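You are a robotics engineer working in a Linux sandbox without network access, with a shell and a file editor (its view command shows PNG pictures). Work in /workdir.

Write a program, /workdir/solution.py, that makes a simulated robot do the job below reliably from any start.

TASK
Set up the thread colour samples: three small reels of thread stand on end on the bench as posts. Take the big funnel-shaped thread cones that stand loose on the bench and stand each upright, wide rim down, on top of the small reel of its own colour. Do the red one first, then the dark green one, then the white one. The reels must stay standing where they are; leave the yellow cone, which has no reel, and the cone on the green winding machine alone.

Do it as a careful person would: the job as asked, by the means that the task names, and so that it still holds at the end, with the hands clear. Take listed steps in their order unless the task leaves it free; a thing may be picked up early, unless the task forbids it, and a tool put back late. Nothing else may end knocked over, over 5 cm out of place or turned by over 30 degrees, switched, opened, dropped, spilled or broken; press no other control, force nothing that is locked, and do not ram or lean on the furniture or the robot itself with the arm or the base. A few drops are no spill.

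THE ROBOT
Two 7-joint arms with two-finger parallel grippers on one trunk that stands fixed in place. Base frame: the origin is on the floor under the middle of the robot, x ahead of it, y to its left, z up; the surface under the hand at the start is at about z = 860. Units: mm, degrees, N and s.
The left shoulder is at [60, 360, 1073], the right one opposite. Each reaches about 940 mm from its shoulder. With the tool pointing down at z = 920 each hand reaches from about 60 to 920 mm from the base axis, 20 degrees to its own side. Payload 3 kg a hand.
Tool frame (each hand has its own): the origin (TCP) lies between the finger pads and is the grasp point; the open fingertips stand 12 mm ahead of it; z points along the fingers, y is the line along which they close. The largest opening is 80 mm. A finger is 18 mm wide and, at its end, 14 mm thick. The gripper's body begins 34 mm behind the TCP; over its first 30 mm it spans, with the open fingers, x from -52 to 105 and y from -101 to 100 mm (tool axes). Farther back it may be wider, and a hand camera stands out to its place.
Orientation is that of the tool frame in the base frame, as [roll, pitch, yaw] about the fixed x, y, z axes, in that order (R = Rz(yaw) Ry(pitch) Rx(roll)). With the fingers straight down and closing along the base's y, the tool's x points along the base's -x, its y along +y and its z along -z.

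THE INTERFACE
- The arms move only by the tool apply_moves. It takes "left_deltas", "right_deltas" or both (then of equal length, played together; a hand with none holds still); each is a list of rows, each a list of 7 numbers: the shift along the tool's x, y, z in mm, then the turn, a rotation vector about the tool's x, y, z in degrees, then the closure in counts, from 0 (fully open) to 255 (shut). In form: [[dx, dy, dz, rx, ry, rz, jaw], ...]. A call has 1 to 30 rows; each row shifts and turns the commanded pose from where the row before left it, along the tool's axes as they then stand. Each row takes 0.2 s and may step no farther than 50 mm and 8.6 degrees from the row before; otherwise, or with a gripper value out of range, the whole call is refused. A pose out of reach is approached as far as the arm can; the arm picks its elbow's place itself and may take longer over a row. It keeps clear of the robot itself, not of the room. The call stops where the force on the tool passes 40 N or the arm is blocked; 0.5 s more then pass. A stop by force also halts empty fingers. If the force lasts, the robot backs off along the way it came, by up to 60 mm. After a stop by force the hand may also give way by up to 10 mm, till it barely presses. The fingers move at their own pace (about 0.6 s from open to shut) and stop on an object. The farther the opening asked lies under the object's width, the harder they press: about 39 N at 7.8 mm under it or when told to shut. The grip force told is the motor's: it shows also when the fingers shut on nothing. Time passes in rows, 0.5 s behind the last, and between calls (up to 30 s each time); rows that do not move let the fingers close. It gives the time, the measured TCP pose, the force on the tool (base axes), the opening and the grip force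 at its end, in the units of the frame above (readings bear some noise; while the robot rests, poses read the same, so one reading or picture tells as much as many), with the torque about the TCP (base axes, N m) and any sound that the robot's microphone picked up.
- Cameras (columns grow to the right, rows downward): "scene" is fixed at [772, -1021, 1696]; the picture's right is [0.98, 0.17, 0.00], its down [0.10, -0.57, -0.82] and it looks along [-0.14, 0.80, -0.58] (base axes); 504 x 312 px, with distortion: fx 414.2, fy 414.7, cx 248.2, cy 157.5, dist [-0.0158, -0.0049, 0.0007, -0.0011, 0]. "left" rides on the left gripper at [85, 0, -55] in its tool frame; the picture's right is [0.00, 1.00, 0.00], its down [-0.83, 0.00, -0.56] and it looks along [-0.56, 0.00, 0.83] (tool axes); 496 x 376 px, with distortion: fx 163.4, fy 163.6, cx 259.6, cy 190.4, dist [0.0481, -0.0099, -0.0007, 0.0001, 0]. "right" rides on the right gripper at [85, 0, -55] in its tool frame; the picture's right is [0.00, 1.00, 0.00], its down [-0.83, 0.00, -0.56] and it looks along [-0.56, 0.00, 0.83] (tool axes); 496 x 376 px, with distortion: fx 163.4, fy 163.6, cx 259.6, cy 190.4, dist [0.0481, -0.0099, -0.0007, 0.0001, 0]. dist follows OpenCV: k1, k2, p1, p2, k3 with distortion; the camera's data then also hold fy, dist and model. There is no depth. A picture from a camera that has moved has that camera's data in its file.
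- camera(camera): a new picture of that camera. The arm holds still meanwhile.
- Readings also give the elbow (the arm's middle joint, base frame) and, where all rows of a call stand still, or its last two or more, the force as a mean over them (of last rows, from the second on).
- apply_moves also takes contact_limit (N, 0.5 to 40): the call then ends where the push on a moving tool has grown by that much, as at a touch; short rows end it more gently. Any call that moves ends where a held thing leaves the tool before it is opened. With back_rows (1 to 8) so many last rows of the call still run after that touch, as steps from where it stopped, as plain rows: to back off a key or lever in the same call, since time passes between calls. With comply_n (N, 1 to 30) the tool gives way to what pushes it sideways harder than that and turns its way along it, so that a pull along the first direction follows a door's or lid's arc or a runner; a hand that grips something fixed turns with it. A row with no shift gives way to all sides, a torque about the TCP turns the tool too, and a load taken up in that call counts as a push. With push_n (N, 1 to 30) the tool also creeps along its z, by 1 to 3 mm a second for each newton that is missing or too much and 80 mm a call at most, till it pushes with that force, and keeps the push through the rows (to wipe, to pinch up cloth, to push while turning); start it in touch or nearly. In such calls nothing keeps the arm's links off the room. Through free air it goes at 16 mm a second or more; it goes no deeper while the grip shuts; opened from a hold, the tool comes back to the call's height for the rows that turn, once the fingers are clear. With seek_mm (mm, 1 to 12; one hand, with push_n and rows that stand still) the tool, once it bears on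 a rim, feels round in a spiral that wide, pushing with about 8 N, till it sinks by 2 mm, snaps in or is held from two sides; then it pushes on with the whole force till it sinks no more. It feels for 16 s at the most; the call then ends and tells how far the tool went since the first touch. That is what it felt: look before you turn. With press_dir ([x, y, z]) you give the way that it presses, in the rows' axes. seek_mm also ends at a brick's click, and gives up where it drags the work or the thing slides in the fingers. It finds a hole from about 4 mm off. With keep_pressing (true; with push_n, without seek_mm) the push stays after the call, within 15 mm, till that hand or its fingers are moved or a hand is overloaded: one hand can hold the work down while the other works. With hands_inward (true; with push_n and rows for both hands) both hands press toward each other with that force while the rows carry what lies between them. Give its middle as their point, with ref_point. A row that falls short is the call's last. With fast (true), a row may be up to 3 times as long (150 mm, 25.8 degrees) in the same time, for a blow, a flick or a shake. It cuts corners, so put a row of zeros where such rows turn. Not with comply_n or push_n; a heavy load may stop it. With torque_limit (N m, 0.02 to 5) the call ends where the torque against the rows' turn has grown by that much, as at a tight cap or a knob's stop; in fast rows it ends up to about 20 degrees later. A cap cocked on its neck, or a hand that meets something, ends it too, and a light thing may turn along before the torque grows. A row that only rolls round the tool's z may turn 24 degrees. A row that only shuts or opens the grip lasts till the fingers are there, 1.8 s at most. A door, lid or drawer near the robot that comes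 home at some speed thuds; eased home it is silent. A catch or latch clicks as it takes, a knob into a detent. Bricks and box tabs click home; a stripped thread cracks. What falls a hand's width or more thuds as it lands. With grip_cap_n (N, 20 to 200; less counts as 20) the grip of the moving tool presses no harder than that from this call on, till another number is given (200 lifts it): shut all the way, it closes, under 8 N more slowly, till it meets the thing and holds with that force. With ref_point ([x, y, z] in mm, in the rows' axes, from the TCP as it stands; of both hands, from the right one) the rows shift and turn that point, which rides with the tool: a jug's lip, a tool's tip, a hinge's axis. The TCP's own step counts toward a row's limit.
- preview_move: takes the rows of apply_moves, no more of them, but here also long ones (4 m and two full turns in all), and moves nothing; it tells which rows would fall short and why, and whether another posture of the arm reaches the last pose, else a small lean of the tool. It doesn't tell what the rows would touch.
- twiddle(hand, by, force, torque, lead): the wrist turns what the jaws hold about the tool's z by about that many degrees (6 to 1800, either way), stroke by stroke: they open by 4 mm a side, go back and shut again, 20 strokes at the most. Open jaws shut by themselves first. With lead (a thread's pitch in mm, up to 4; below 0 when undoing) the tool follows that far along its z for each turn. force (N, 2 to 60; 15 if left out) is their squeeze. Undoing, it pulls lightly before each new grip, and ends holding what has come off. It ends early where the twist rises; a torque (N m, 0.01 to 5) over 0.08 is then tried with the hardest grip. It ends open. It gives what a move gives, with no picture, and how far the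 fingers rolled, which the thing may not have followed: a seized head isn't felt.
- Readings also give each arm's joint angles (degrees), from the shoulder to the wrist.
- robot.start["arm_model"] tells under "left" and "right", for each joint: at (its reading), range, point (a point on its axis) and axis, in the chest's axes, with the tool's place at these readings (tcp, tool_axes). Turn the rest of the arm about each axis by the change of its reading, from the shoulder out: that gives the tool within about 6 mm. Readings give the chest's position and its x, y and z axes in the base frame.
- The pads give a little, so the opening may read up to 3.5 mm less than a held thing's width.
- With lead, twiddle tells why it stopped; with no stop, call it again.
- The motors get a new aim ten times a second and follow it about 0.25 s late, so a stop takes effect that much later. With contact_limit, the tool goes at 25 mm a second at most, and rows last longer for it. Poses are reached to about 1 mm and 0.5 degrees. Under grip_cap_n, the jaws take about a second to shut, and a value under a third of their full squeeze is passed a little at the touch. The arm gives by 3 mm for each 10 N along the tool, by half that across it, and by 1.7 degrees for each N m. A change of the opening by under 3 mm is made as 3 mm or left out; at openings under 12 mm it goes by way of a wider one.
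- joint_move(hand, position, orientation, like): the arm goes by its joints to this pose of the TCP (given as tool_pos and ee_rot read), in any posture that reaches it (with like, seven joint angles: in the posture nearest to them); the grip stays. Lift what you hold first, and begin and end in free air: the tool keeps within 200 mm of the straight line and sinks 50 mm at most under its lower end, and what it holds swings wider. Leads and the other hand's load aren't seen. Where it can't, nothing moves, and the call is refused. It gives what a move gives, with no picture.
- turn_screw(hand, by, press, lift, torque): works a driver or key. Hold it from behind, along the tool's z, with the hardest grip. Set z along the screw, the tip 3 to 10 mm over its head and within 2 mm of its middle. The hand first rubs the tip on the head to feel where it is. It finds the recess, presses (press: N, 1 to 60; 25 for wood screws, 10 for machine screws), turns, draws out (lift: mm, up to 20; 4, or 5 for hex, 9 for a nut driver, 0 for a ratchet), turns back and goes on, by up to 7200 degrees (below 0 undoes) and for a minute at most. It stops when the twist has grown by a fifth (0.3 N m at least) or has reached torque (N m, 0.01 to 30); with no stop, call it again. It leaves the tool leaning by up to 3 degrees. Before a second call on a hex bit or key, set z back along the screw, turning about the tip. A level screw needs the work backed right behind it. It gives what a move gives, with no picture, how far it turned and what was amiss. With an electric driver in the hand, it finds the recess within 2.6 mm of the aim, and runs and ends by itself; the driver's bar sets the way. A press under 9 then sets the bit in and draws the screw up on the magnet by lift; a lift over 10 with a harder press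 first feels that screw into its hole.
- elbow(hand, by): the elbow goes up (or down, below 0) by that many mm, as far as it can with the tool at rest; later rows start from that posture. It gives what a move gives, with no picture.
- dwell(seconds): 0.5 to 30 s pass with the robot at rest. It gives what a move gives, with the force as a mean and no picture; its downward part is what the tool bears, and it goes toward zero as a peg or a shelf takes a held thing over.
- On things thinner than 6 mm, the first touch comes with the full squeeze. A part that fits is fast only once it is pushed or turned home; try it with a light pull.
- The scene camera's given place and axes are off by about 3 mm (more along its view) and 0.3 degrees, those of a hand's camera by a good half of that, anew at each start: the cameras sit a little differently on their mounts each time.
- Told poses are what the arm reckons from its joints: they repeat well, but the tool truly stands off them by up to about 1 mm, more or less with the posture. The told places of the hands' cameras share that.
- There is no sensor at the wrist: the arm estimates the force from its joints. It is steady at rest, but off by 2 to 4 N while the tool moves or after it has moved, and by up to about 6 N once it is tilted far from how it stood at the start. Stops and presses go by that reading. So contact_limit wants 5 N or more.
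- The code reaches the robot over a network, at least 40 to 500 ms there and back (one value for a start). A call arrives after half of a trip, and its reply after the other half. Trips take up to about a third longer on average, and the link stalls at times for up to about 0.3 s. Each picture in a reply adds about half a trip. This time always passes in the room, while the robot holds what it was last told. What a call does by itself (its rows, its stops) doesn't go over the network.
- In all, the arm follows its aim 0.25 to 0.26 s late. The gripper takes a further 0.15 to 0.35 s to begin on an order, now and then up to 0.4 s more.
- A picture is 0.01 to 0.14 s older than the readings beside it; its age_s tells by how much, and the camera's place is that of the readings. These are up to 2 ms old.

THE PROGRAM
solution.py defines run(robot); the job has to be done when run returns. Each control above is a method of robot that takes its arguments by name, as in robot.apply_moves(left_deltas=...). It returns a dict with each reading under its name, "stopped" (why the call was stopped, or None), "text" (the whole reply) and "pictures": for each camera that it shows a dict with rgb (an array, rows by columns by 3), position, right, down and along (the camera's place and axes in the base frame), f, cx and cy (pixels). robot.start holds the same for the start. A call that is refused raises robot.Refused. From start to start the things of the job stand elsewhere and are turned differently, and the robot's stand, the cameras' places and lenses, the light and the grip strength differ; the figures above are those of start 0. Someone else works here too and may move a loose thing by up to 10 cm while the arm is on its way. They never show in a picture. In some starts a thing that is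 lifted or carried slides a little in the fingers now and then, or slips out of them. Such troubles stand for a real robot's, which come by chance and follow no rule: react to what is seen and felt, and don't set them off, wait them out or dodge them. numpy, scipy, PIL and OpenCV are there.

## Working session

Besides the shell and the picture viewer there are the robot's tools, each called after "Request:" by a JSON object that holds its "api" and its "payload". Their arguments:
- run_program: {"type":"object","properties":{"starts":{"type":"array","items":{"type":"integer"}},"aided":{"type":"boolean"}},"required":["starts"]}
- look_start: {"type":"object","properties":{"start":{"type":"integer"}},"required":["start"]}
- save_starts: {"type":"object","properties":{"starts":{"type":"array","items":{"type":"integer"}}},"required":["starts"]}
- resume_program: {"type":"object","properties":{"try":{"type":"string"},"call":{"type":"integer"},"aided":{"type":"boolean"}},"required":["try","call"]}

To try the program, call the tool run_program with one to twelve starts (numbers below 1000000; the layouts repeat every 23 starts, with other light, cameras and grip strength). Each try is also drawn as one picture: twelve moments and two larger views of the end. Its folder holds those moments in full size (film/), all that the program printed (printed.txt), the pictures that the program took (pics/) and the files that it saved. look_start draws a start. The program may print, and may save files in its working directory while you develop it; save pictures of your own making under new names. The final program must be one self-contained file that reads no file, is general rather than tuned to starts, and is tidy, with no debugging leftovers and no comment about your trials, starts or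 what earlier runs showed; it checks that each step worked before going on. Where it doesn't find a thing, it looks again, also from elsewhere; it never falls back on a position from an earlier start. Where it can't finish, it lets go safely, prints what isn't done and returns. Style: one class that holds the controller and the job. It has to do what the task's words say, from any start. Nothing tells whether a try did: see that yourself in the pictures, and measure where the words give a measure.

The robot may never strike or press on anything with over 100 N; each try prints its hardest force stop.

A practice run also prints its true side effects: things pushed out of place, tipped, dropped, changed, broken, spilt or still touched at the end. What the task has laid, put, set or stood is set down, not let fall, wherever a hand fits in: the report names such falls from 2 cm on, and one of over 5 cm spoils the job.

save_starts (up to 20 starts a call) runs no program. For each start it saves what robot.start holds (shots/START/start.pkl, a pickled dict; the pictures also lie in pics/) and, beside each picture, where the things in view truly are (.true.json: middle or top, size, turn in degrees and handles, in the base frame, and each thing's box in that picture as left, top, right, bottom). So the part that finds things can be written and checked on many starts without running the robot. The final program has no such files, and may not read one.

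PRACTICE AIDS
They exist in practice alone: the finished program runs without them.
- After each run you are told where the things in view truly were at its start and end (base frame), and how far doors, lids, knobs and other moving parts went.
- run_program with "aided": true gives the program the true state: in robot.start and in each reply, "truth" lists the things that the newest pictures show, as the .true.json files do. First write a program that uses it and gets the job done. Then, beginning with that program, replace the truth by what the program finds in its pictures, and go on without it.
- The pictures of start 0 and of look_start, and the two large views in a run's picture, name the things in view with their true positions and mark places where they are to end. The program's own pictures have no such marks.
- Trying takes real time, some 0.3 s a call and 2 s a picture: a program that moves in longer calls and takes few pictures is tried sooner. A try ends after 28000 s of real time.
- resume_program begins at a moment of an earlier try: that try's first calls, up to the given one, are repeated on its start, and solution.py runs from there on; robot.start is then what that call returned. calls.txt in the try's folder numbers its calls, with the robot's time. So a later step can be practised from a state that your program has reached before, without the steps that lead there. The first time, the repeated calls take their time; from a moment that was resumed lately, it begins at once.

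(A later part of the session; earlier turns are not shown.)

View /workdir/runs/009_start23/film.png

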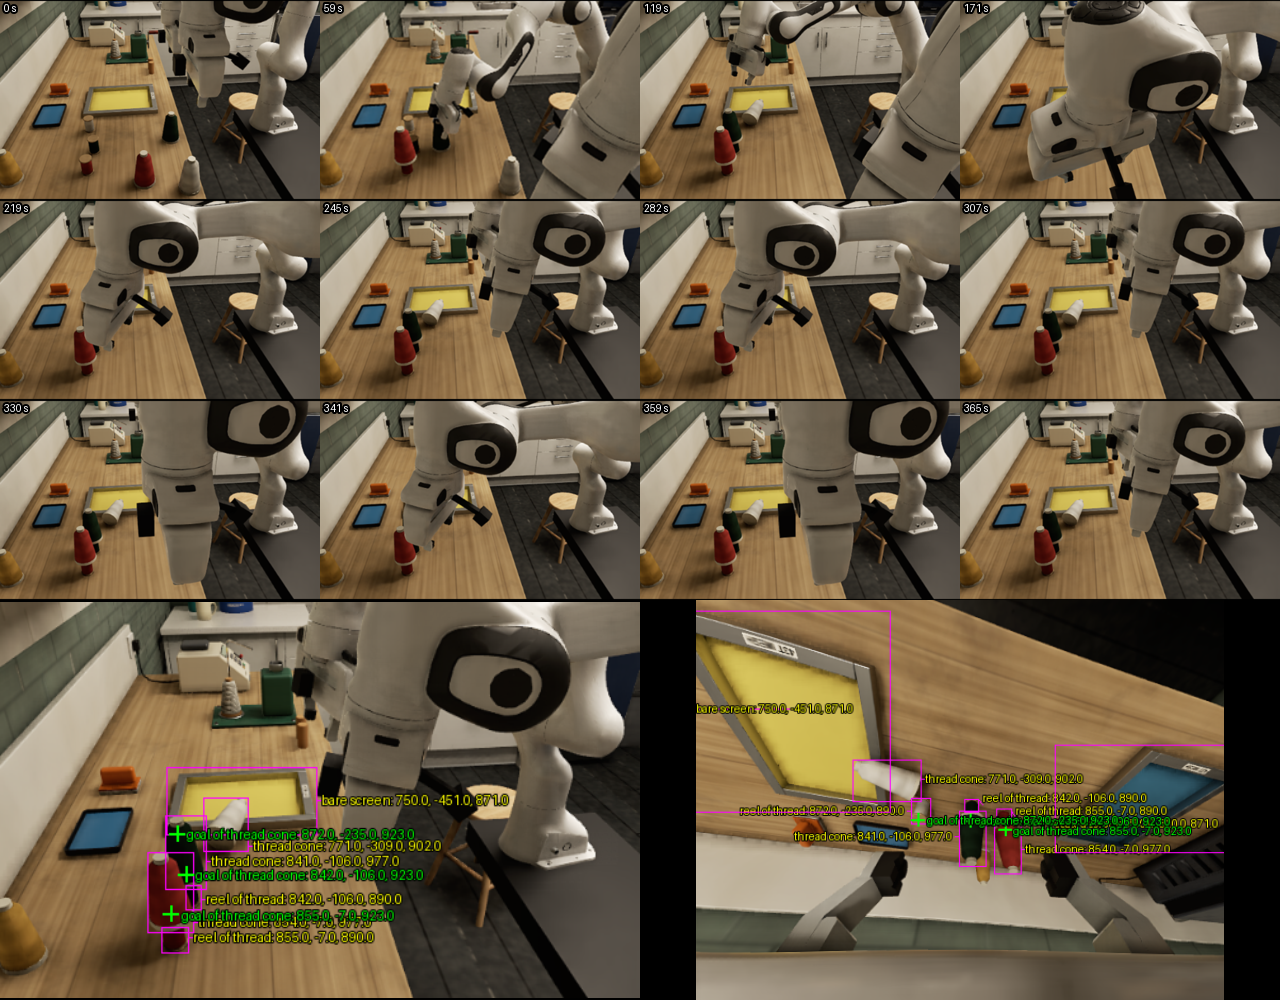

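```bash
cd /workdir && wc -l src/*.py && cat src/p0_head.py src/p1_geom.py src/p2_arm.py
```

```text
   90 src/dev.py
   42 src/exp1.py
   63 src/kin.py
   57 src/p0_head.py
   67 src/p1_geom.py
  149 src/p2_arm.py
  320 src/p3_see.py
  603 src/p4_job.py
 1391 total
"""Stand the red, dark green and white thread cones on the reels of their own colour.

Cones and reels are found by fitting their known shapes to the pictures. Grasps and paths are
chosen with a model of the arms, and every step is checked by sight, grip width or force.
Units: mm, degrees (radians in rotation vectors), N.
"""
from types import SimpleNamespace as Record

import cv2
import numpy as np
from scipy.spatial.distance import cdist
from scipy.spatial.transform import Rotation

ORDER = ("red", "green", "white")
SIDE = {"left": 1, "right": -1}
UP = np.array([0.0, 0.0, 1.0])

# The room: the bench's height, the stretch of it that is searched, the wall and its cupboard.
BENCH = 860.0
AREA_X, AREA_Y = (420, 1160), (-480, 420)
WORK_AREA = ((540, -230), (900, 170))  # corners of the stretch where a cone may be put down
CELL = 10  # grid of the bench's map
CLUTTER_HEIGHT, CLUTTER_X = 24.0, 570.0  # of the screens and trays, and where they begin
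WALL_X = 1120.0
CUPBOARD_X, CUPBOARD_Z = 870.0, 1380.0

# Rings (height, radius) of the three convex parts of each shape; the middle one is the thread.
SHAPES = {
    "cone": (((0, 33), (2, 33), (6, 31)), ((6, 31), (97, 20.5), (106, 12)), ((106, 11), (114, 11))),
    "reel": (((0, 20), (4.5, 20)), ((4.5, 17), (56, 17)), ((56, 20), (60, 20))),
}
CONE_HEIGHT, REEL_HEIGHT = 114.0, 60.0
TAPER = 0.285  # by how much a cone gets narrower with each mm of height
LYING_SLOPE = np.radians(7.8)  # of a fallen cone's axis, which rests on rim and shoulder
LYING_FOOT = 32.0  # height of the middle of a fallen cone's foot
BLEED = 0.7  # pixels by which a colour may reach over its border

# Grasps: the fingers' lean against the cone's axis, their height on it, how far they stay short
# of it, and the hand's roll. The first are for standing cones; fallen ones may need the others.
GRASPS = np.array([(tilt, 88, 0, 0) for tilt in (0, 12, 20, 27, 33, 39, 45, 50, 55, 60)]
                  + [(tilt, height, 3, roll) for roll in (0, 180) for tilt, height in
                     ((52, 88), (62, 88), (72, 88), (85, 88), (100, 88), (115, 92), (85, 64), (98, 64))]
                  + [(90, 42, 6, roll) for roll in (0, 180)], float)
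PLAIN_GRASPS = 10
HEADINGS = np.array([0] + [sign * angle for angle in (6, 12, 20, 30, 40, 52, 65, 80, 95, 110, 130, 150, 170)
                           for sign in (1, -1)])
CARRY, HOVER = 15.0, 24.0  # heights of a held cone over the bench and over its reel
MOST_SLIDE = 12.0  # a cone that has slid farther in the fingers is taken anew
LEVER = 80.0  # the length that a turn of the hand by one radian adds to a path
OPEN, SHUT = 0, 255
CAMERAS = ("left", "right", "scene")

# Poses of the left hand (place, heading, tilt); those of the right hand are their mirror images.
PARK = ((560, 400, 1200), -45, 15)
LOOKOUTS = (((600, 165, 1170), -15, 10), ((730, 170, 1150), -25, 5), ((540, 190, 1130), -40, 15),
            ((700, 300, 1170), -70, 15), ((640, 330, 1220), 0, 0))


# ---------------------------------------------------------------------------------- geometry

def length(vectors):
    return np.linalg.norm(vectors, axis=-1)


def unit(vectors):
    return vectors / np.maximum(length(vectors), 1e-9)[..., None]


def turn(rotvec):
    """Rotation matrices of rotation vectors, in any batch shape."""
    rotvec = np.asarray(rotvec, float)
    return Rotation.from_rotvec(rotvec.reshape(-1, 3)).as_matrix().reshape(*rotvec.shape, 3)


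def turn_between(first, second):
    """Rotation vectors, in base axes, that take the frames `first` to the frames `second`."""
    change = second @ np.swapaxes(first, -1, -2)
    return Rotation.from_matrix(change.reshape(-1, 3, 3)).as_rotvec().reshape(change.shape[:-1])


def tipping(axis, target):
    """The smallest rotation that takes the direction `axis` to the direction `target`."""
    normal = np.cross(axis, target)
    return turn(unit(normal) * np.arctan2(length(normal), axis @ target))


def heading_of(direction):
    return np.degrees(np.arctan2(direction[..., 1], direction[..., 0]))


def tool_frame(heading, tilt):
    """Tool axes with the fingers leaning by `tilt` from straight down toward `heading`."""
    yaw = turn(np.multiply.outer(np.radians(heading), UP))
    pitch = turn(np.multiply.outer(np.radians(tilt), [0, -1, 0]))
    return yaw @ pitch @ np.diag([-1.0, 1.0, -1.0])


def thing(kind, colour, base, axis=UP):
    """A cone or a reel: the middle of its foot, the way to its top, and its place's covariance."""
    return Record(kind=kind, colour=colour, base=np.array(base, float), axis=np.array(axis, float),
                  spread=9 * np.eye(2))


def moved(body, base, axis=UP):
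    return thing(body.kind, body.colour, base, axis)


def middle(body):
    return body.base + body.axis * SHAPES[body.kind][2][-1][0] / 2


def upright(body):
    return body.axis[2] > np.cos(np.radians(25))


def lying_axes(headings):
    """Axes of fallen cones whose tops point toward these headings."""
    slanted = np.array([np.cos(LYING_SLOPE), 0, -np.sin(LYING_SLOPE)])
    return turn(np.outer(np.radians(headings), UP)) @ slanted


def thread_radius(kind, height):
    return np.interp(height, *np.transpose(SHAPES[kind][1]))


# --------------------------------------------------------------------------------- arm model

def load_arm(start, hand):
    """An arm's joints in the base frame."""
    model = {name: np.array(values, float) for name, values in start["arm_model"][hand].items()}
    chest, axes = np.array(start["chest position"]), np.array(start["chest axes"])
    return Record(side=SIDE[hand], at=model["at"], low=model["range"][:, 0], high=model["range"][:, 1],
                  points=chest + model["point"] @ axes, axes=unit(model["axis"] @ axes),
                  tcp=chest + model["tcp"] @ axes,
                  frame=Rotation.from_matrix((model["tool_axes"] @ axes).T).as_matrix())


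def forward(arm, angles):
    """Tool places and frames, joint points and joint axes for a batch of joint angles."""
    rotation, shift = np.tile(np.eye(3), (len(angles), 1, 1)), np.zeros((len(angles), 3))
    steps = turn(np.radians(angles - arm.at)[..., None] * arm.axes)
    points, axes = [], []
    for joint, (point, axis) in enumerate(zip(arm.points, arm.axes)):
        points.append(rotation @ point + shift)
        axes.append(rotation @ axis)
        rotation = rotation @ steps[:, joint]
        shift = points[-1] - rotation @ point
    return rotation @ arm.tcp + shift, rotation @ arm.frame, np.stack(points, 1), np.stack(axes, 1)


def follow(arm, angles, places, frames, rounds):
    """Joint angles that reach the poses with the least joint motion, as the arm itself does."""
    for _ in range(rounds):
        tcp, frame, points, axes = forward(arm, angles)
        error = np.hstack([(places - tcp) / 300, turn_between(frame, frames)])
        slopes = np.concatenate([np.cross(axes, tcp[:, None] - points) / 300, axes], 2)
        gram = np.swapaxes(slopes, 1, 2) @ slopes + 1e-3 * np.eye(6)
        step = np.degrees(slopes @ np.linalg.solve(gram, error[..., None]))[..., 0]
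        angles = angles + step / np.maximum(1, np.abs(step).max(axis=1, keepdims=True) / 20)
    return angles


def postures(arm, places, frames):
    """Elbow-up joint angles for poses, with the hand rolled the way that its last joint allows."""
    def wrapped(roll):
        centre = (arm.low[6] + arm.high[6]) / 2
        return (roll - centre + 180) % 360 - 180 + centre

    reach = places - arm.points[0]
    angles = np.tile([0.0, 25, 0, 85, 0, 50, 0], (len(places), 1))
    angles[:, 0] = np.degrees(np.arctan2(reach[:, 1], reach[:, 0])) * arm.axes[0, 2]
    _, frame, _, axes = forward(arm, angles)
    angles[:, 6] = np.degrees((turn_between(frame, frames) * axes[:, 6]).sum(axis=1))
    angles = follow(arm, angles, places, frames, 16)
    angles[:, 6] = wrapped(angles[:, 6])
    return angles


def hand_balls(opening):
    """Balls (x, y, z, radius) that make up the fingers, the gripper, its camera and the wrist."""
    balls = [(0, side * (opening / 2 + y), z, radius) for side in (-1, 1)
             for y, z, radius in ((7, 3, 11), (9, -11, 12), (13, -25, 15))]
    balls += [(0, y, -53, 22) for y in range(-80, 81, 20)] + [(0, y, -78, 33) for y in range(-70, 71, 35)]
    balls += [(-41, 0, -48, 19), (-41, 0, -68, 19), (97, 0, -67, 20), (75, 0, -76, 12), (55, 0, -85, 12)]
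    balls += [(0, -62, -120, 36), (0, 62, -120, 36), (0, 0, -130, 48), (0, 0, -180, 52), (0, 0, -240, 55)]
    return np.array(balls, float)


def grasp_pose(cone, grasp, heading):
    """Tool places and frames for grasps on a cone, at headings round its axis."""
    tilt, height, short, roll = np.moveaxis(grasp, -1, 0)
    rolling = turn(np.multiply.outer(np.radians(roll), UP))
    frame = tipping(UP, cone.axis) @ tool_frame(heading, tilt) @ rolling
    return cone.base + height[..., None] * cone.axis - short[..., None] * frame[..., 2], frame


def headroom(places, frames):
    """How far the open hand has to rise to clear the cone between its fingers, and any beside it."""
    balls = hand_balls(80)
    lowest = places[..., 2] + (frames[..., 2, :] @ balls[:, :3].T - balls[:, 3]).min(axis=-1)
    return np.maximum(58, BENCH + CONE_HEIGHT + 12 - lowest)


def cone_balls(cone):
    angles = np.arange(8) * np.pi / 4
    rim = np.column_stack([23 * np.cos(angles), 23 * np.sin(angles), np.full((8, 2), 10.0)])
    balls = np.vstack([rim, [(0, 0, 30, 30), (0, 0, 60, 26), (0, 0, 92, 22)]])
    return np.column_stack([cone.base + balls[:, :3] @ tipping(UP, cone.axis).T, balls[:, 3]])


def robot_balls(arm, angles, tool_balls):
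    """Balls for the whole arm and what rides with its tool, for a batch of joint angles."""
    tcp, frame, points, axes = forward(arm, angles)
    shoulder, elbow, wrist = points[:, 0], points[:, 3], points[:, 5]
    back, inward = arm.side * axes[:, 4], -arm.side * axes[:, 5]
    links = [(wrist + behind * back + aside * inward, radius) for behind, aside, radius in
             ((0, 0, 56), (0, 75, 52), (70, 85, 42), (140, 65, 42), (200, 25, 52), (260, 0, 60), (330, 0, 62))]
    links += [((wrist + points[:, 6]) / 2, 55), (elbow + 50 * axes[:, 3], 65), (elbow - 50 * axes[:, 3], 65)]
    links += [(shoulder + share * (points[:, 2] - shoulder), 80) for share in (0, 0.3, 0.6, 0.85)]
    centres = np.concatenate([tcp[:, None] + tool_balls[:, :3] @ np.swapaxes(frame, 1, 2),
                              np.stack([centre for centre, _ in links], 1)], 1)
    radii = np.r_[tool_balls[:, 3], [radius for _, radius in links]]
    return np.dstack([centres, np.broadcast_to(radii, centres.shape[:2])])


def corner_gap(first, second):
    """Distance from a convex corner, given the distances beyond each of its two faces."""
    return np.where(np.minimum(first, second) > 0, np.hypot(first, second), np.maximum(first, second))


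def gaps(balls, body):
    """Free distance from each ball to a thing; an upright thing counts as reaching to the bench."""
    offsets = balls[..., :3] - body.base
    height = offsets @ body.axis
    top, radii = (CONE_HEIGHT, (33, 18)) if body.kind == "cone" else (REEL_HEIGHT, (20, 20))
    aside = length(offsets - height[..., None] * body.axis) - np.interp(height, (0, top), radii)
    beyond = height - top if upright(body) else np.maximum(height - top, -height)
    return corner_gap(aside, beyond) - balls[..., 3]


def room_at(room, points):
    """The values of the bench's map under a table of points."""
    return sample(room, (points[..., :2] - (AREA_X[0], AREA_Y[0])) / CELL)


def clearance(balls, things, room, other_arm=()):
    """The least free distance of each set of balls. That to flat things, well known, counts more."""
    x, z, radius = balls[..., 0], balls[..., 2], balls[..., 3]
    flat = corner_gap(room_at(room, balls), z - BENCH - CLUTTER_HEIGHT)
    free = np.minimum(3 * (z - radius - BENCH), np.where(x > CLUTTER_X, 2 * (flat - radius), np.inf))
    free = np.minimum(free, corner_gap(CUPBOARD_X - x, CUPBOARD_Z - z) - radius)
    for body in things:
        free = np.minimum(free, gaps(balls, body))
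    if len(other_arm):
        apart = (cdist(balls[..., :3].reshape(-1, 3), other_arm[:, :3]) - other_arm[:, 3]).min(axis=1)
        free = np.minimum(free, apart.reshape(free.shape) - radius - 25)
    return free.min(axis=-1)


def strain(arm, angles, places, frames):
    """How awkward each posture is; infinite where it misses its pose or leaves a joint's range."""
    tcp, frame, _, _ = forward(arm, angles)
    spare = np.minimum(angles - arm.low, arm.high - angles).min(axis=1)
    cost = (np.maximum(0, 52 - angles[:, 3]) / 10) ** 2 + (np.maximum(0, 20 - spare) / 8) ** 2
    cost += (angles[:, 4] / 70) ** 2 + (angles[:, 2] / 70) ** 2
    good = (length(tcp - places) < 2) & (length(turn_between(frame, frames)) < 0.02)
    return np.where(good & (spare > 4) & (angles[:, 3] > 31), cost, np.inf)


def crowding(free, least=6):
    """The cost of coming so near to things; infinite under the least clearance."""
    return np.where(free > least, (np.maximum(0, 36 - free) / 9) ** 2, np.inf)
```

```bash
cd /workdir && cat src/p3_see.py
```

```text
# ------------------------------------------------------------------------------------ vision

def ramp(values, zero, one):
    return np.clip((values - zero) / (one - zero), 0, 1)


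def pixel_rays(picture):
    """Unit rays through all pixels, in the camera's axes."""
    rows, columns = picture["rgb"].shape[:2]
    pixels = np.mgrid[:columns, :rows].T.reshape(-1, 1, 2).astype(np.float32)
    lens = np.array([[picture["f"], 0, picture["cx"]], [0, picture["fy"], picture["cy"]], [0, 0, 1]])
    flat = cv2.undistortPoints(pixels + 0.5, lens, np.array(picture["dist"], float))
    return unit(np.dstack([flat.reshape(rows, columns, 2), np.ones((rows, columns))]))


def colour_maps(rgb, on_bench):
    """How much each pixel looks like each thread and like wood, judged against the bench."""
    red, green, blue = np.moveaxis(np.log(cv2.GaussianBlur(rgb, (0, 0), 0.7) + 6), 2, 0)
    features = np.dstack([red - green, blue - green, green])
    bench = features[on_bench][::5]
    warmth = bench[:, 0] - bench[:, 1]
    wooden = (warmth > 0.3) & (warmth < 0.85) & (bench[:, 2] > 3.8)
    reference = np.median(bench[wooden] if wooden.sum() > 100 else bench, axis=0)
    redness, blueness, light = np.moveaxis(features - reference, 2, 0)
    paleness = blueness - 0.2 * np.maximum(light, -1)
    neutral = ramp(np.abs(redness + 0.07), 0.3, 0.2) * ramp(light, -1.4, -1.0)
    return {
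        "red": ramp(redness, 0.3, 0.6),
        "green": ramp(-2 * redness - 0.5 * light, 0.5, 0.9) * ramp(blueness + 0.08 * light, 0.14, 0.04),
        "white": ramp(paleness, 0.06, 0.16) * ramp(paleness, 0.45, 0.35) * neutral,
        "yellow": ramp(paleness, -0.14, -0.28) * ramp(np.abs(redness - 0.14), 0.2, 0.12),
        "wood": ramp(np.abs(paleness), 0.14, 0.08) * neutral,
    }


def make_view(picture, rays, robot_balls, fixed):
    """A picture with its camera, its colour maps and the pixels that the robot itself covers."""
    origin = np.array(picture["position"], float)
    axes = np.array([picture["right"], picture["down"], picture["along"]], float)
    rays = rays @ axes
    offsets, radii = robot_balls[:, :3] - origin, robot_balls[:, 3]
    outside = length(offsets) > radii + 5
    limits = np.sqrt(1 - (radii[outside] / length(offsets[outside])) ** 2)
    covered = (rays[::2, ::2] @ unit(offsets[outside]).T > limits).any(axis=2)
    covered = cv2.resize(covered.astype(np.uint8), rays.shape[1::-1]) > 0
    floor = origin + rays * ((BENCH - origin[2]) / np.minimum(rays[..., 2], -1e-3))[..., None]
    x, y = floor[..., 0], floor[..., 1]
    on_bench = (x > WORK_AREA[0][0]) & (x < WALL_X) & (np.abs(y) < 600) & ~covered
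    if on_bench.sum() < 2000:
        return None
    rgb = picture["rgb"].astype(np.float32)
    return Record(origin=origin, axes=axes, rgb=rgb, maps=colour_maps(rgb, on_bench),
                  covered=covered, wall=x > WALL_X, dist=picture["dist"],
                  focal=np.array([picture["f"], picture["fy"]]),
                  centre=np.array([picture["cx"], picture["cy"]]) - 0.5,
                  mount_error=(3.5, 0.006) if fixed else (1.8, 0.0035))


def project(view, points):
    x, y, depth = np.moveaxis((points - view.origin) @ view.axes.T, -1, 0)
    x, y = x / np.maximum(depth, 5), y / np.maximum(depth, 5)
    k1, k2, p1, p2, k3 = view.dist
    square = np.minimum(x * x + y * y, 4.5)
    gain = 1 + square * (k1 + square * (k2 + square * k3)) + 2 * np.clip(p1 * y + p2 * x, -0.1, 0.1)
    bent = np.stack([x * gain + p2 * square, y * gain + p1 * square], -1)
    return np.clip(bent * view.focal + view.centre, -4000, 4000)


def sample(image, pixels, outside=0):
    """An image's values at a table (rows, columns, 2) of pixel places."""
    return cv2.remap(image, pixels.astype(np.float32), None, cv2.INTER_LINEAR, borderValue=outside)


def bench_cells():
    return np.mgrid[AREA_X[0]:AREA_X[1]:CELL, AREA_Y[0]:AREA_Y[1]:CELL, BENCH:BENCH + 1].T[0]


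def map_bench(views, things):
    """For each cell of the bench, how far it is from the edge and from the large things on it."""
    cells = bench_cells()
    wood = [sample(view.maps["wood"] * ~view.covered, project(view, cells)) > 0.6 for view in views]
    known = [length((cells - middle(body))[..., :2]) < 40 for body in things]
    taken = cv2.morphologyEx(1 - np.any(wood + known, axis=0).astype(np.uint8), cv2.MORPH_CLOSE, np.ones((5, 5)))
    taken = cv2.morphologyEx(taken, cv2.MORPH_OPEN, np.ones((9, 9)))
    return np.maximum(0, CELL * (cv2.distanceTransform(1 - taken, cv2.DIST_L2, 5) - 1))


def outlines(view, body, shift=0, whole=True):
    """The convex outlines of a thing's parts, the farthest first.

    Of a thing that reaches behind the camera there are rough ones, or none if `whole` is asked.
    """
    angles = np.linspace(0, 2 * np.pi, 24, endpoint=False)
    circle = np.column_stack([np.cos(angles), np.sin(angles)]) @ tipping(UP, body.axis).T[:2]
    eye_height = (view.origin - body.base) @ body.axis
    parts = []
    for index, rings in enumerate(SHAPES[body.kind]):
        points = np.vstack([body.base + height * body.axis + radius * circle for height, radius in rings])
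        ahead = (points - view.origin) @ view.axes[2] > 15
        if whole and not ahead.all():
            return []
        if not ahead.any():
            continue
        pixels = (project(view, points) + shift).astype(np.float32)
        hull = cv2.convexHull(pixels, returnPoints=False)[:, 0]
        parts.append(Record(points=points[hull], pixels=pixels[hull],
                            coloured=index == 1 or (body.kind, body.colour) == ("cone", "white"),
                            gap=max(rings[0][0] - eye_height, eye_height - rings[-1][0])))
    return sorted(parts, key=lambda part: -part.gap)


def paint(view, parts):
    """Label picture: 0 beside the thing, 1 on its plain parts, 2 on those of its colour."""
    labels = np.zeros(view.covered.shape, np.uint8)
    for part in parts:
        corners = np.round(part.pixels * 16).astype(np.int32)
        cv2.fillConvexPoly(labels, corners, 1 + part.coloured, shift=4)
    return labels


def masks(view, colour, others):
    """Pixels that say nothing about a thing of this colour, and those that other things cover."""
    blind = view.covered | view.wall if colour == "white" else view.covered.copy()
    screens = []
    for other in others:
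        shape = cv2.dilate(paint(view, outlines(view, other, whole=False)), np.ones((5, 5))) > 0
        if other.colour == colour or (colour, other.kind) == ("white", "cone"):
            blind |= shape
        else:
            screens.append((length(middle(other) - view.origin), shape))
    return blind, screens


def blind_pixels(view, mask, body):
    blind, screens = mask
    distance = length(middle(body) - view.origin)
    return np.logical_or.reduce([blind] + [shape for near, shape in screens if near < distance])


def contains(part, pixels):
    sides = np.roll(part.pixels, -1, 0) - part.pixels
    offsets = pixels[:, None] - part.pixels
    return (sides[:, 0] * offsets[..., 1] - sides[:, 1] * offsets[..., 0] > 0).all(axis=1)


def colour_border(parts):
    """Points on the visible border of a thing's colour, with normals that lead out of the colour."""
    points, normals = [], []
    for index, part in enumerate(parts):
        sides = np.roll(part.pixels, -1, 0) - part.pixels
        run = np.r_[0, np.cumsum(length(sides))]
        marks = np.linspace(0, run[-1], int(np.clip(run[-1] / 2, 12, 80)), endpoint=False)
        side = np.clip(np.searchsorted(run, marks, "right") - 1, 0, len(sides) - 1)
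        share = ((marks - run[side]) / np.maximum(length(sides[side]), 1e-6))[:, None]
        pixels = part.pixels[side] + share * sides[side]
        behind = np.zeros(len(marks), bool)
        for farther in parts[:index]:
            behind[contains(farther, pixels)] = farther.coloured
        keep = behind != part.coloured
        for nearer in parts[index + 1:]:
            keep &= ~contains(nearer, pixels)
        spots = part.points[side] * (1 - share) + np.roll(part.points, -1, 0)[side] * share
        points.append(spots[keep])
        normals.append(unit(sides[side][keep, ::-1] * [1, -1]) * (1 if part.coloured else -1))
    return np.vstack(points), np.vstack(normals)


def find_edges(view, colour, blind, pixels, normals, span):
    """How far along each normal the colour ends, within `span` pixels, and how clearly."""
    steps = np.arange(-span - 3, span + 4)
    line = pixels[:, None] + steps[:, None] * normals[:, None]
    values, unknown = sample(view.maps[colour], line), sample(blind.astype(np.float32), line, 1)
    fall = cv2.filter2D(values, -1, np.array([[1, 1, 1, 0, -1, -1, -1]]) / 3)
    fall[cv2.blur(unknown, (5, 1)) > 0.01] = 0
    best = 3 + np.argmax((fall * (1 - 0.4 * np.abs(steps) / span))[:, 3:-3], axis=1)
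    fine = np.linspace(-2.5, 2.5, 11)
    shades = sample(view.rgb, pixels[:, None] + (steps[best, None] + fine)[..., None] * normals[:, None])
    contrast = shades[:, :1] - shades[:, -1:]
    share = ((shades - shades[:, -1:]) * contrast).sum(2) / ((contrast ** 2).sum(2) + 1)
    offsets = steps[best] - 2.75 + 0.5 * np.clip(share, 0, 1).sum(axis=1)
    return offsets, ramp(fall[np.arange(len(best)), best], 0.25, 0.6)


def fit(body, views, view_masks, freedoms, pivot):
    """Move a thing till its outline meets the pictures' edges; return it, rated, with its spread.

    Each freedom is a twist (shift, turn about `pivot`) of the size by which the guess may be off.
    Each picture may also slide as a whole by as much as its camera's mounting may be off, and its
    colours may bleed over their borders.
    """
    freedoms = np.array(freedoms, float)
    count = len(freedoms)
    blinds = [blind_pixels(view, mask, body) for view, mask in zip(views, view_masks)]
    distances = [length(middle(body) - view.origin) for view in views]
    plays = [[view.focal[0] * np.hypot(view.mount_error[0] / distance, view.mount_error[1])] * 2 + [BLEED]
             for view, distance in zip(views, distances)]
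    state = np.zeros(count + 3 * len(views))
    seed, flaws = body, np.zeros((len(views), 3))
    for tolerance in (12, 8, 5, 3, 3):
        matrix, pull = np.eye(len(state)), -state
        for index, view in enumerate(views):
            parts = outlines(view, body)
            points, normals = colour_border(parts) if parts else ((), ())
            if len(points) < 6:
                continue
            span = int(np.clip(tolerance * view.focal[0] / distances[index] + 2, 3, 22))
            pixels = project(view, points)
            expected = pixels + flaws[index, :2] + flaws[index, 2] * normals
            offsets, trust = find_edges(view, body.colour, blinds[index], expected, normals, span)
            motions = freedoms[:, None, :3] + np.cross(freedoms[:, None, 3:], points - pivot)
            slopes = np.zeros((len(points), len(state)))
            slopes[:, :count] = 100 * ((project(view, points + motions / 100) - pixels) * normals).sum(2).T
            slopes[:, count + 3 * index:][:, :3] = plays[index] * np.insert(normals, 2, 1, axis=1)
            weights = 0.5 * trust / (1 + (2.5 * offsets / span) ** 2) ** 2
            matrix += slopes.T @ (weights[:, None] * slopes)
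            pull = pull + slopes.T @ (weights * offsets)
        state = state + np.linalg.solve(matrix, pull)
        twist = state[:count] @ freedoms
        rotation = turn(twist[3:])
        body = moved(seed, pivot + rotation @ (seed.base - pivot) + twist[:3], rotation @ seed.axis)
        flaws = state[count:].reshape(-1, 3) * plays
    body.spread = freedoms[:, :2].T @ np.linalg.inv(matrix)[:count, :count] @ freedoms[:, :2]
    body.rating, body.support = rate(body, views, blinds, flaws[:, :2])
    body.rating -= 0.1 * max(0, length(state[count:].reshape(-1, 3)).max() - 3)
    return body


def fuse(known, seen):
    """Weigh a new sighting against what was known, unless it shows that the thing has moved."""
    prior = known.spread + 0.5 * np.eye(2)
    change = (middle(seen) - middle(known))[:2]
    weight = np.linalg.inv(prior + seen.spread)
    if change @ weight @ change > 25:
        return seen
    gain = prior @ weight
    body = moved(known, known.base, unit(known.axis + (seen.axis - known.axis) * np.trace(gain) / 2))
    body.base += middle(known) - middle(body) + np.r_[gain @ change, 0]
    body.spread = prior - gain @ prior
    return body


def rate(body, views, blinds, slides):
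    """How well the colour fills the thing's outline and stops there, and in how many full views."""
    scores, weights = [0.0], [1e-6]
    for view, blind, slide in zip(views, blinds, slides):
        parts = outlines(view, body, slide)
        labels = paint(view, parts)
        inside = (labels == 2).astype(np.uint8)
        core = (cv2.erode(inside, np.ones((3, 3))) > 0) & ~blind
        ring = (cv2.dilate(inside, np.ones((9, 9))) > cv2.dilate(inside, np.ones((3, 3)))) & ~blind
        if core.sum() < 12 or ring.sum() < 25:
            continue
        whole = max(cv2.contourArea(part.pixels) for part in parts)
        values = view.maps[body.colour]
        scores.append(values[core].mean() - values[ring].mean())
        flange = (cv2.erode((labels == 1).astype(np.uint8), np.ones((5, 5))) > 0) & ~blind
        if body.kind == "reel" and flange.sum() > 8:
            scores[-1] -= 0.4 * (1 - view.maps["wood"][flange].mean())
        weights.append(min(1, 1.5 * ((inside > 0) & ~blind).sum() / whole) * min(1, core.sum() / 120))
    return np.average(scores, weights=weights), sum(weights)


def rough_scores(kind, colour, bases, axes, views, view_masks):
    """A quick score for many poses: the colour on the near side, less that just beside it."""
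    heights = np.array([15, 40, 65, 90] if kind == "cone" else [10, 22, 34])
    radii = thread_radius(kind, heights)[:, None]
    spine = bases[:, None] + heights[:, None] * axes[:, None]
    total = np.zeros(len(bases))
    for view, (blind, _) in zip(views, view_masks):
        values = view.maps[colour] * ~blind
        across = unit(np.cross(axes, view.origin - bases))[:, None]
        toward = np.cross(across, axes[:, None])
        inner = [spine + radii * (a * across + t * toward) for a, t in ((-0.7, 0.7), (0, 1), (0.7, 0.7))]
        outer = [spine + (radii + 8) * across, spine - (radii + 8) * across,
                 bases[:, None] + (radii[0] + 12) * toward]
        beside = sample(values, project(view, np.hstack(outer)))
        total += sample(values, project(view, np.hstack(inner))).mean(axis=1)
        total -= 0.7 * (beside.mean(axis=1) + beside.max(axis=1) / 2)
    return total


def resting_freedoms(body):
    slides = [(20, 0, 0, 0, 0, 0), (0, 20, 0, 0, 0, 0)]
    return slides if upright(body) else slides + [(0, 0, 0, 0, 0, 0.3)]


def refit(body, views, view_masks):
    return fit(body, views, view_masks, resting_freedoms(body), middle(body))


def search(kind, colour, views, view_masks, lying=False):
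    """The best fit of a thing that stands, or lies, anywhere on the bench; None if there is none."""
    step = 10 if kind == "cone" else 5
    spots = np.mgrid[AREA_X[0]:AREA_X[1]:step, AREA_Y[0]:AREA_Y[1]:step].reshape(2, -1).T
    spots = np.column_stack([spots, np.full(len(spots), BENCH + 26)])
    hits = sum(sample(view.maps[colour] * ~blind, project(view, spots[:, None]))[:, 0]
               for view, (blind, _) in zip(views, view_masks))
    spots = spots[np.argsort(-hits)[:min(1200 if lying else 6000, (hits > 0.3).sum())]]
    if not len(spots):
        return None
    if lying:
        axes = np.tile(lying_axes(np.arange(0, 360, 15)), (len(spots), 1))
        bases = np.repeat(spots, 24, axis=0) - 50 * axes
        bases[:, 2] = BENCH + LYING_FOOT
    else:
        axes, bases = np.tile(UP, (len(spots), 1)), spots - 26 * UP
    scores = rough_scores(kind, colour, bases, axes, views, view_masks)
    fits = []
    while len(fits) < 10 and scores.max() > 0.2:
        best = scores.argmax()
        fits.append(refit(thing(kind, colour, bases[best], axes[best]), views, view_masks))
        scores[length(bases - bases[best]) < 4 * step] = 0
    return max(fits, key=merit, default=None)


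def merit(body):
    """A fit's rating, lowered where little of the thing was seen."""
    return body.rating * body.support / (body.support + 0.3)
```

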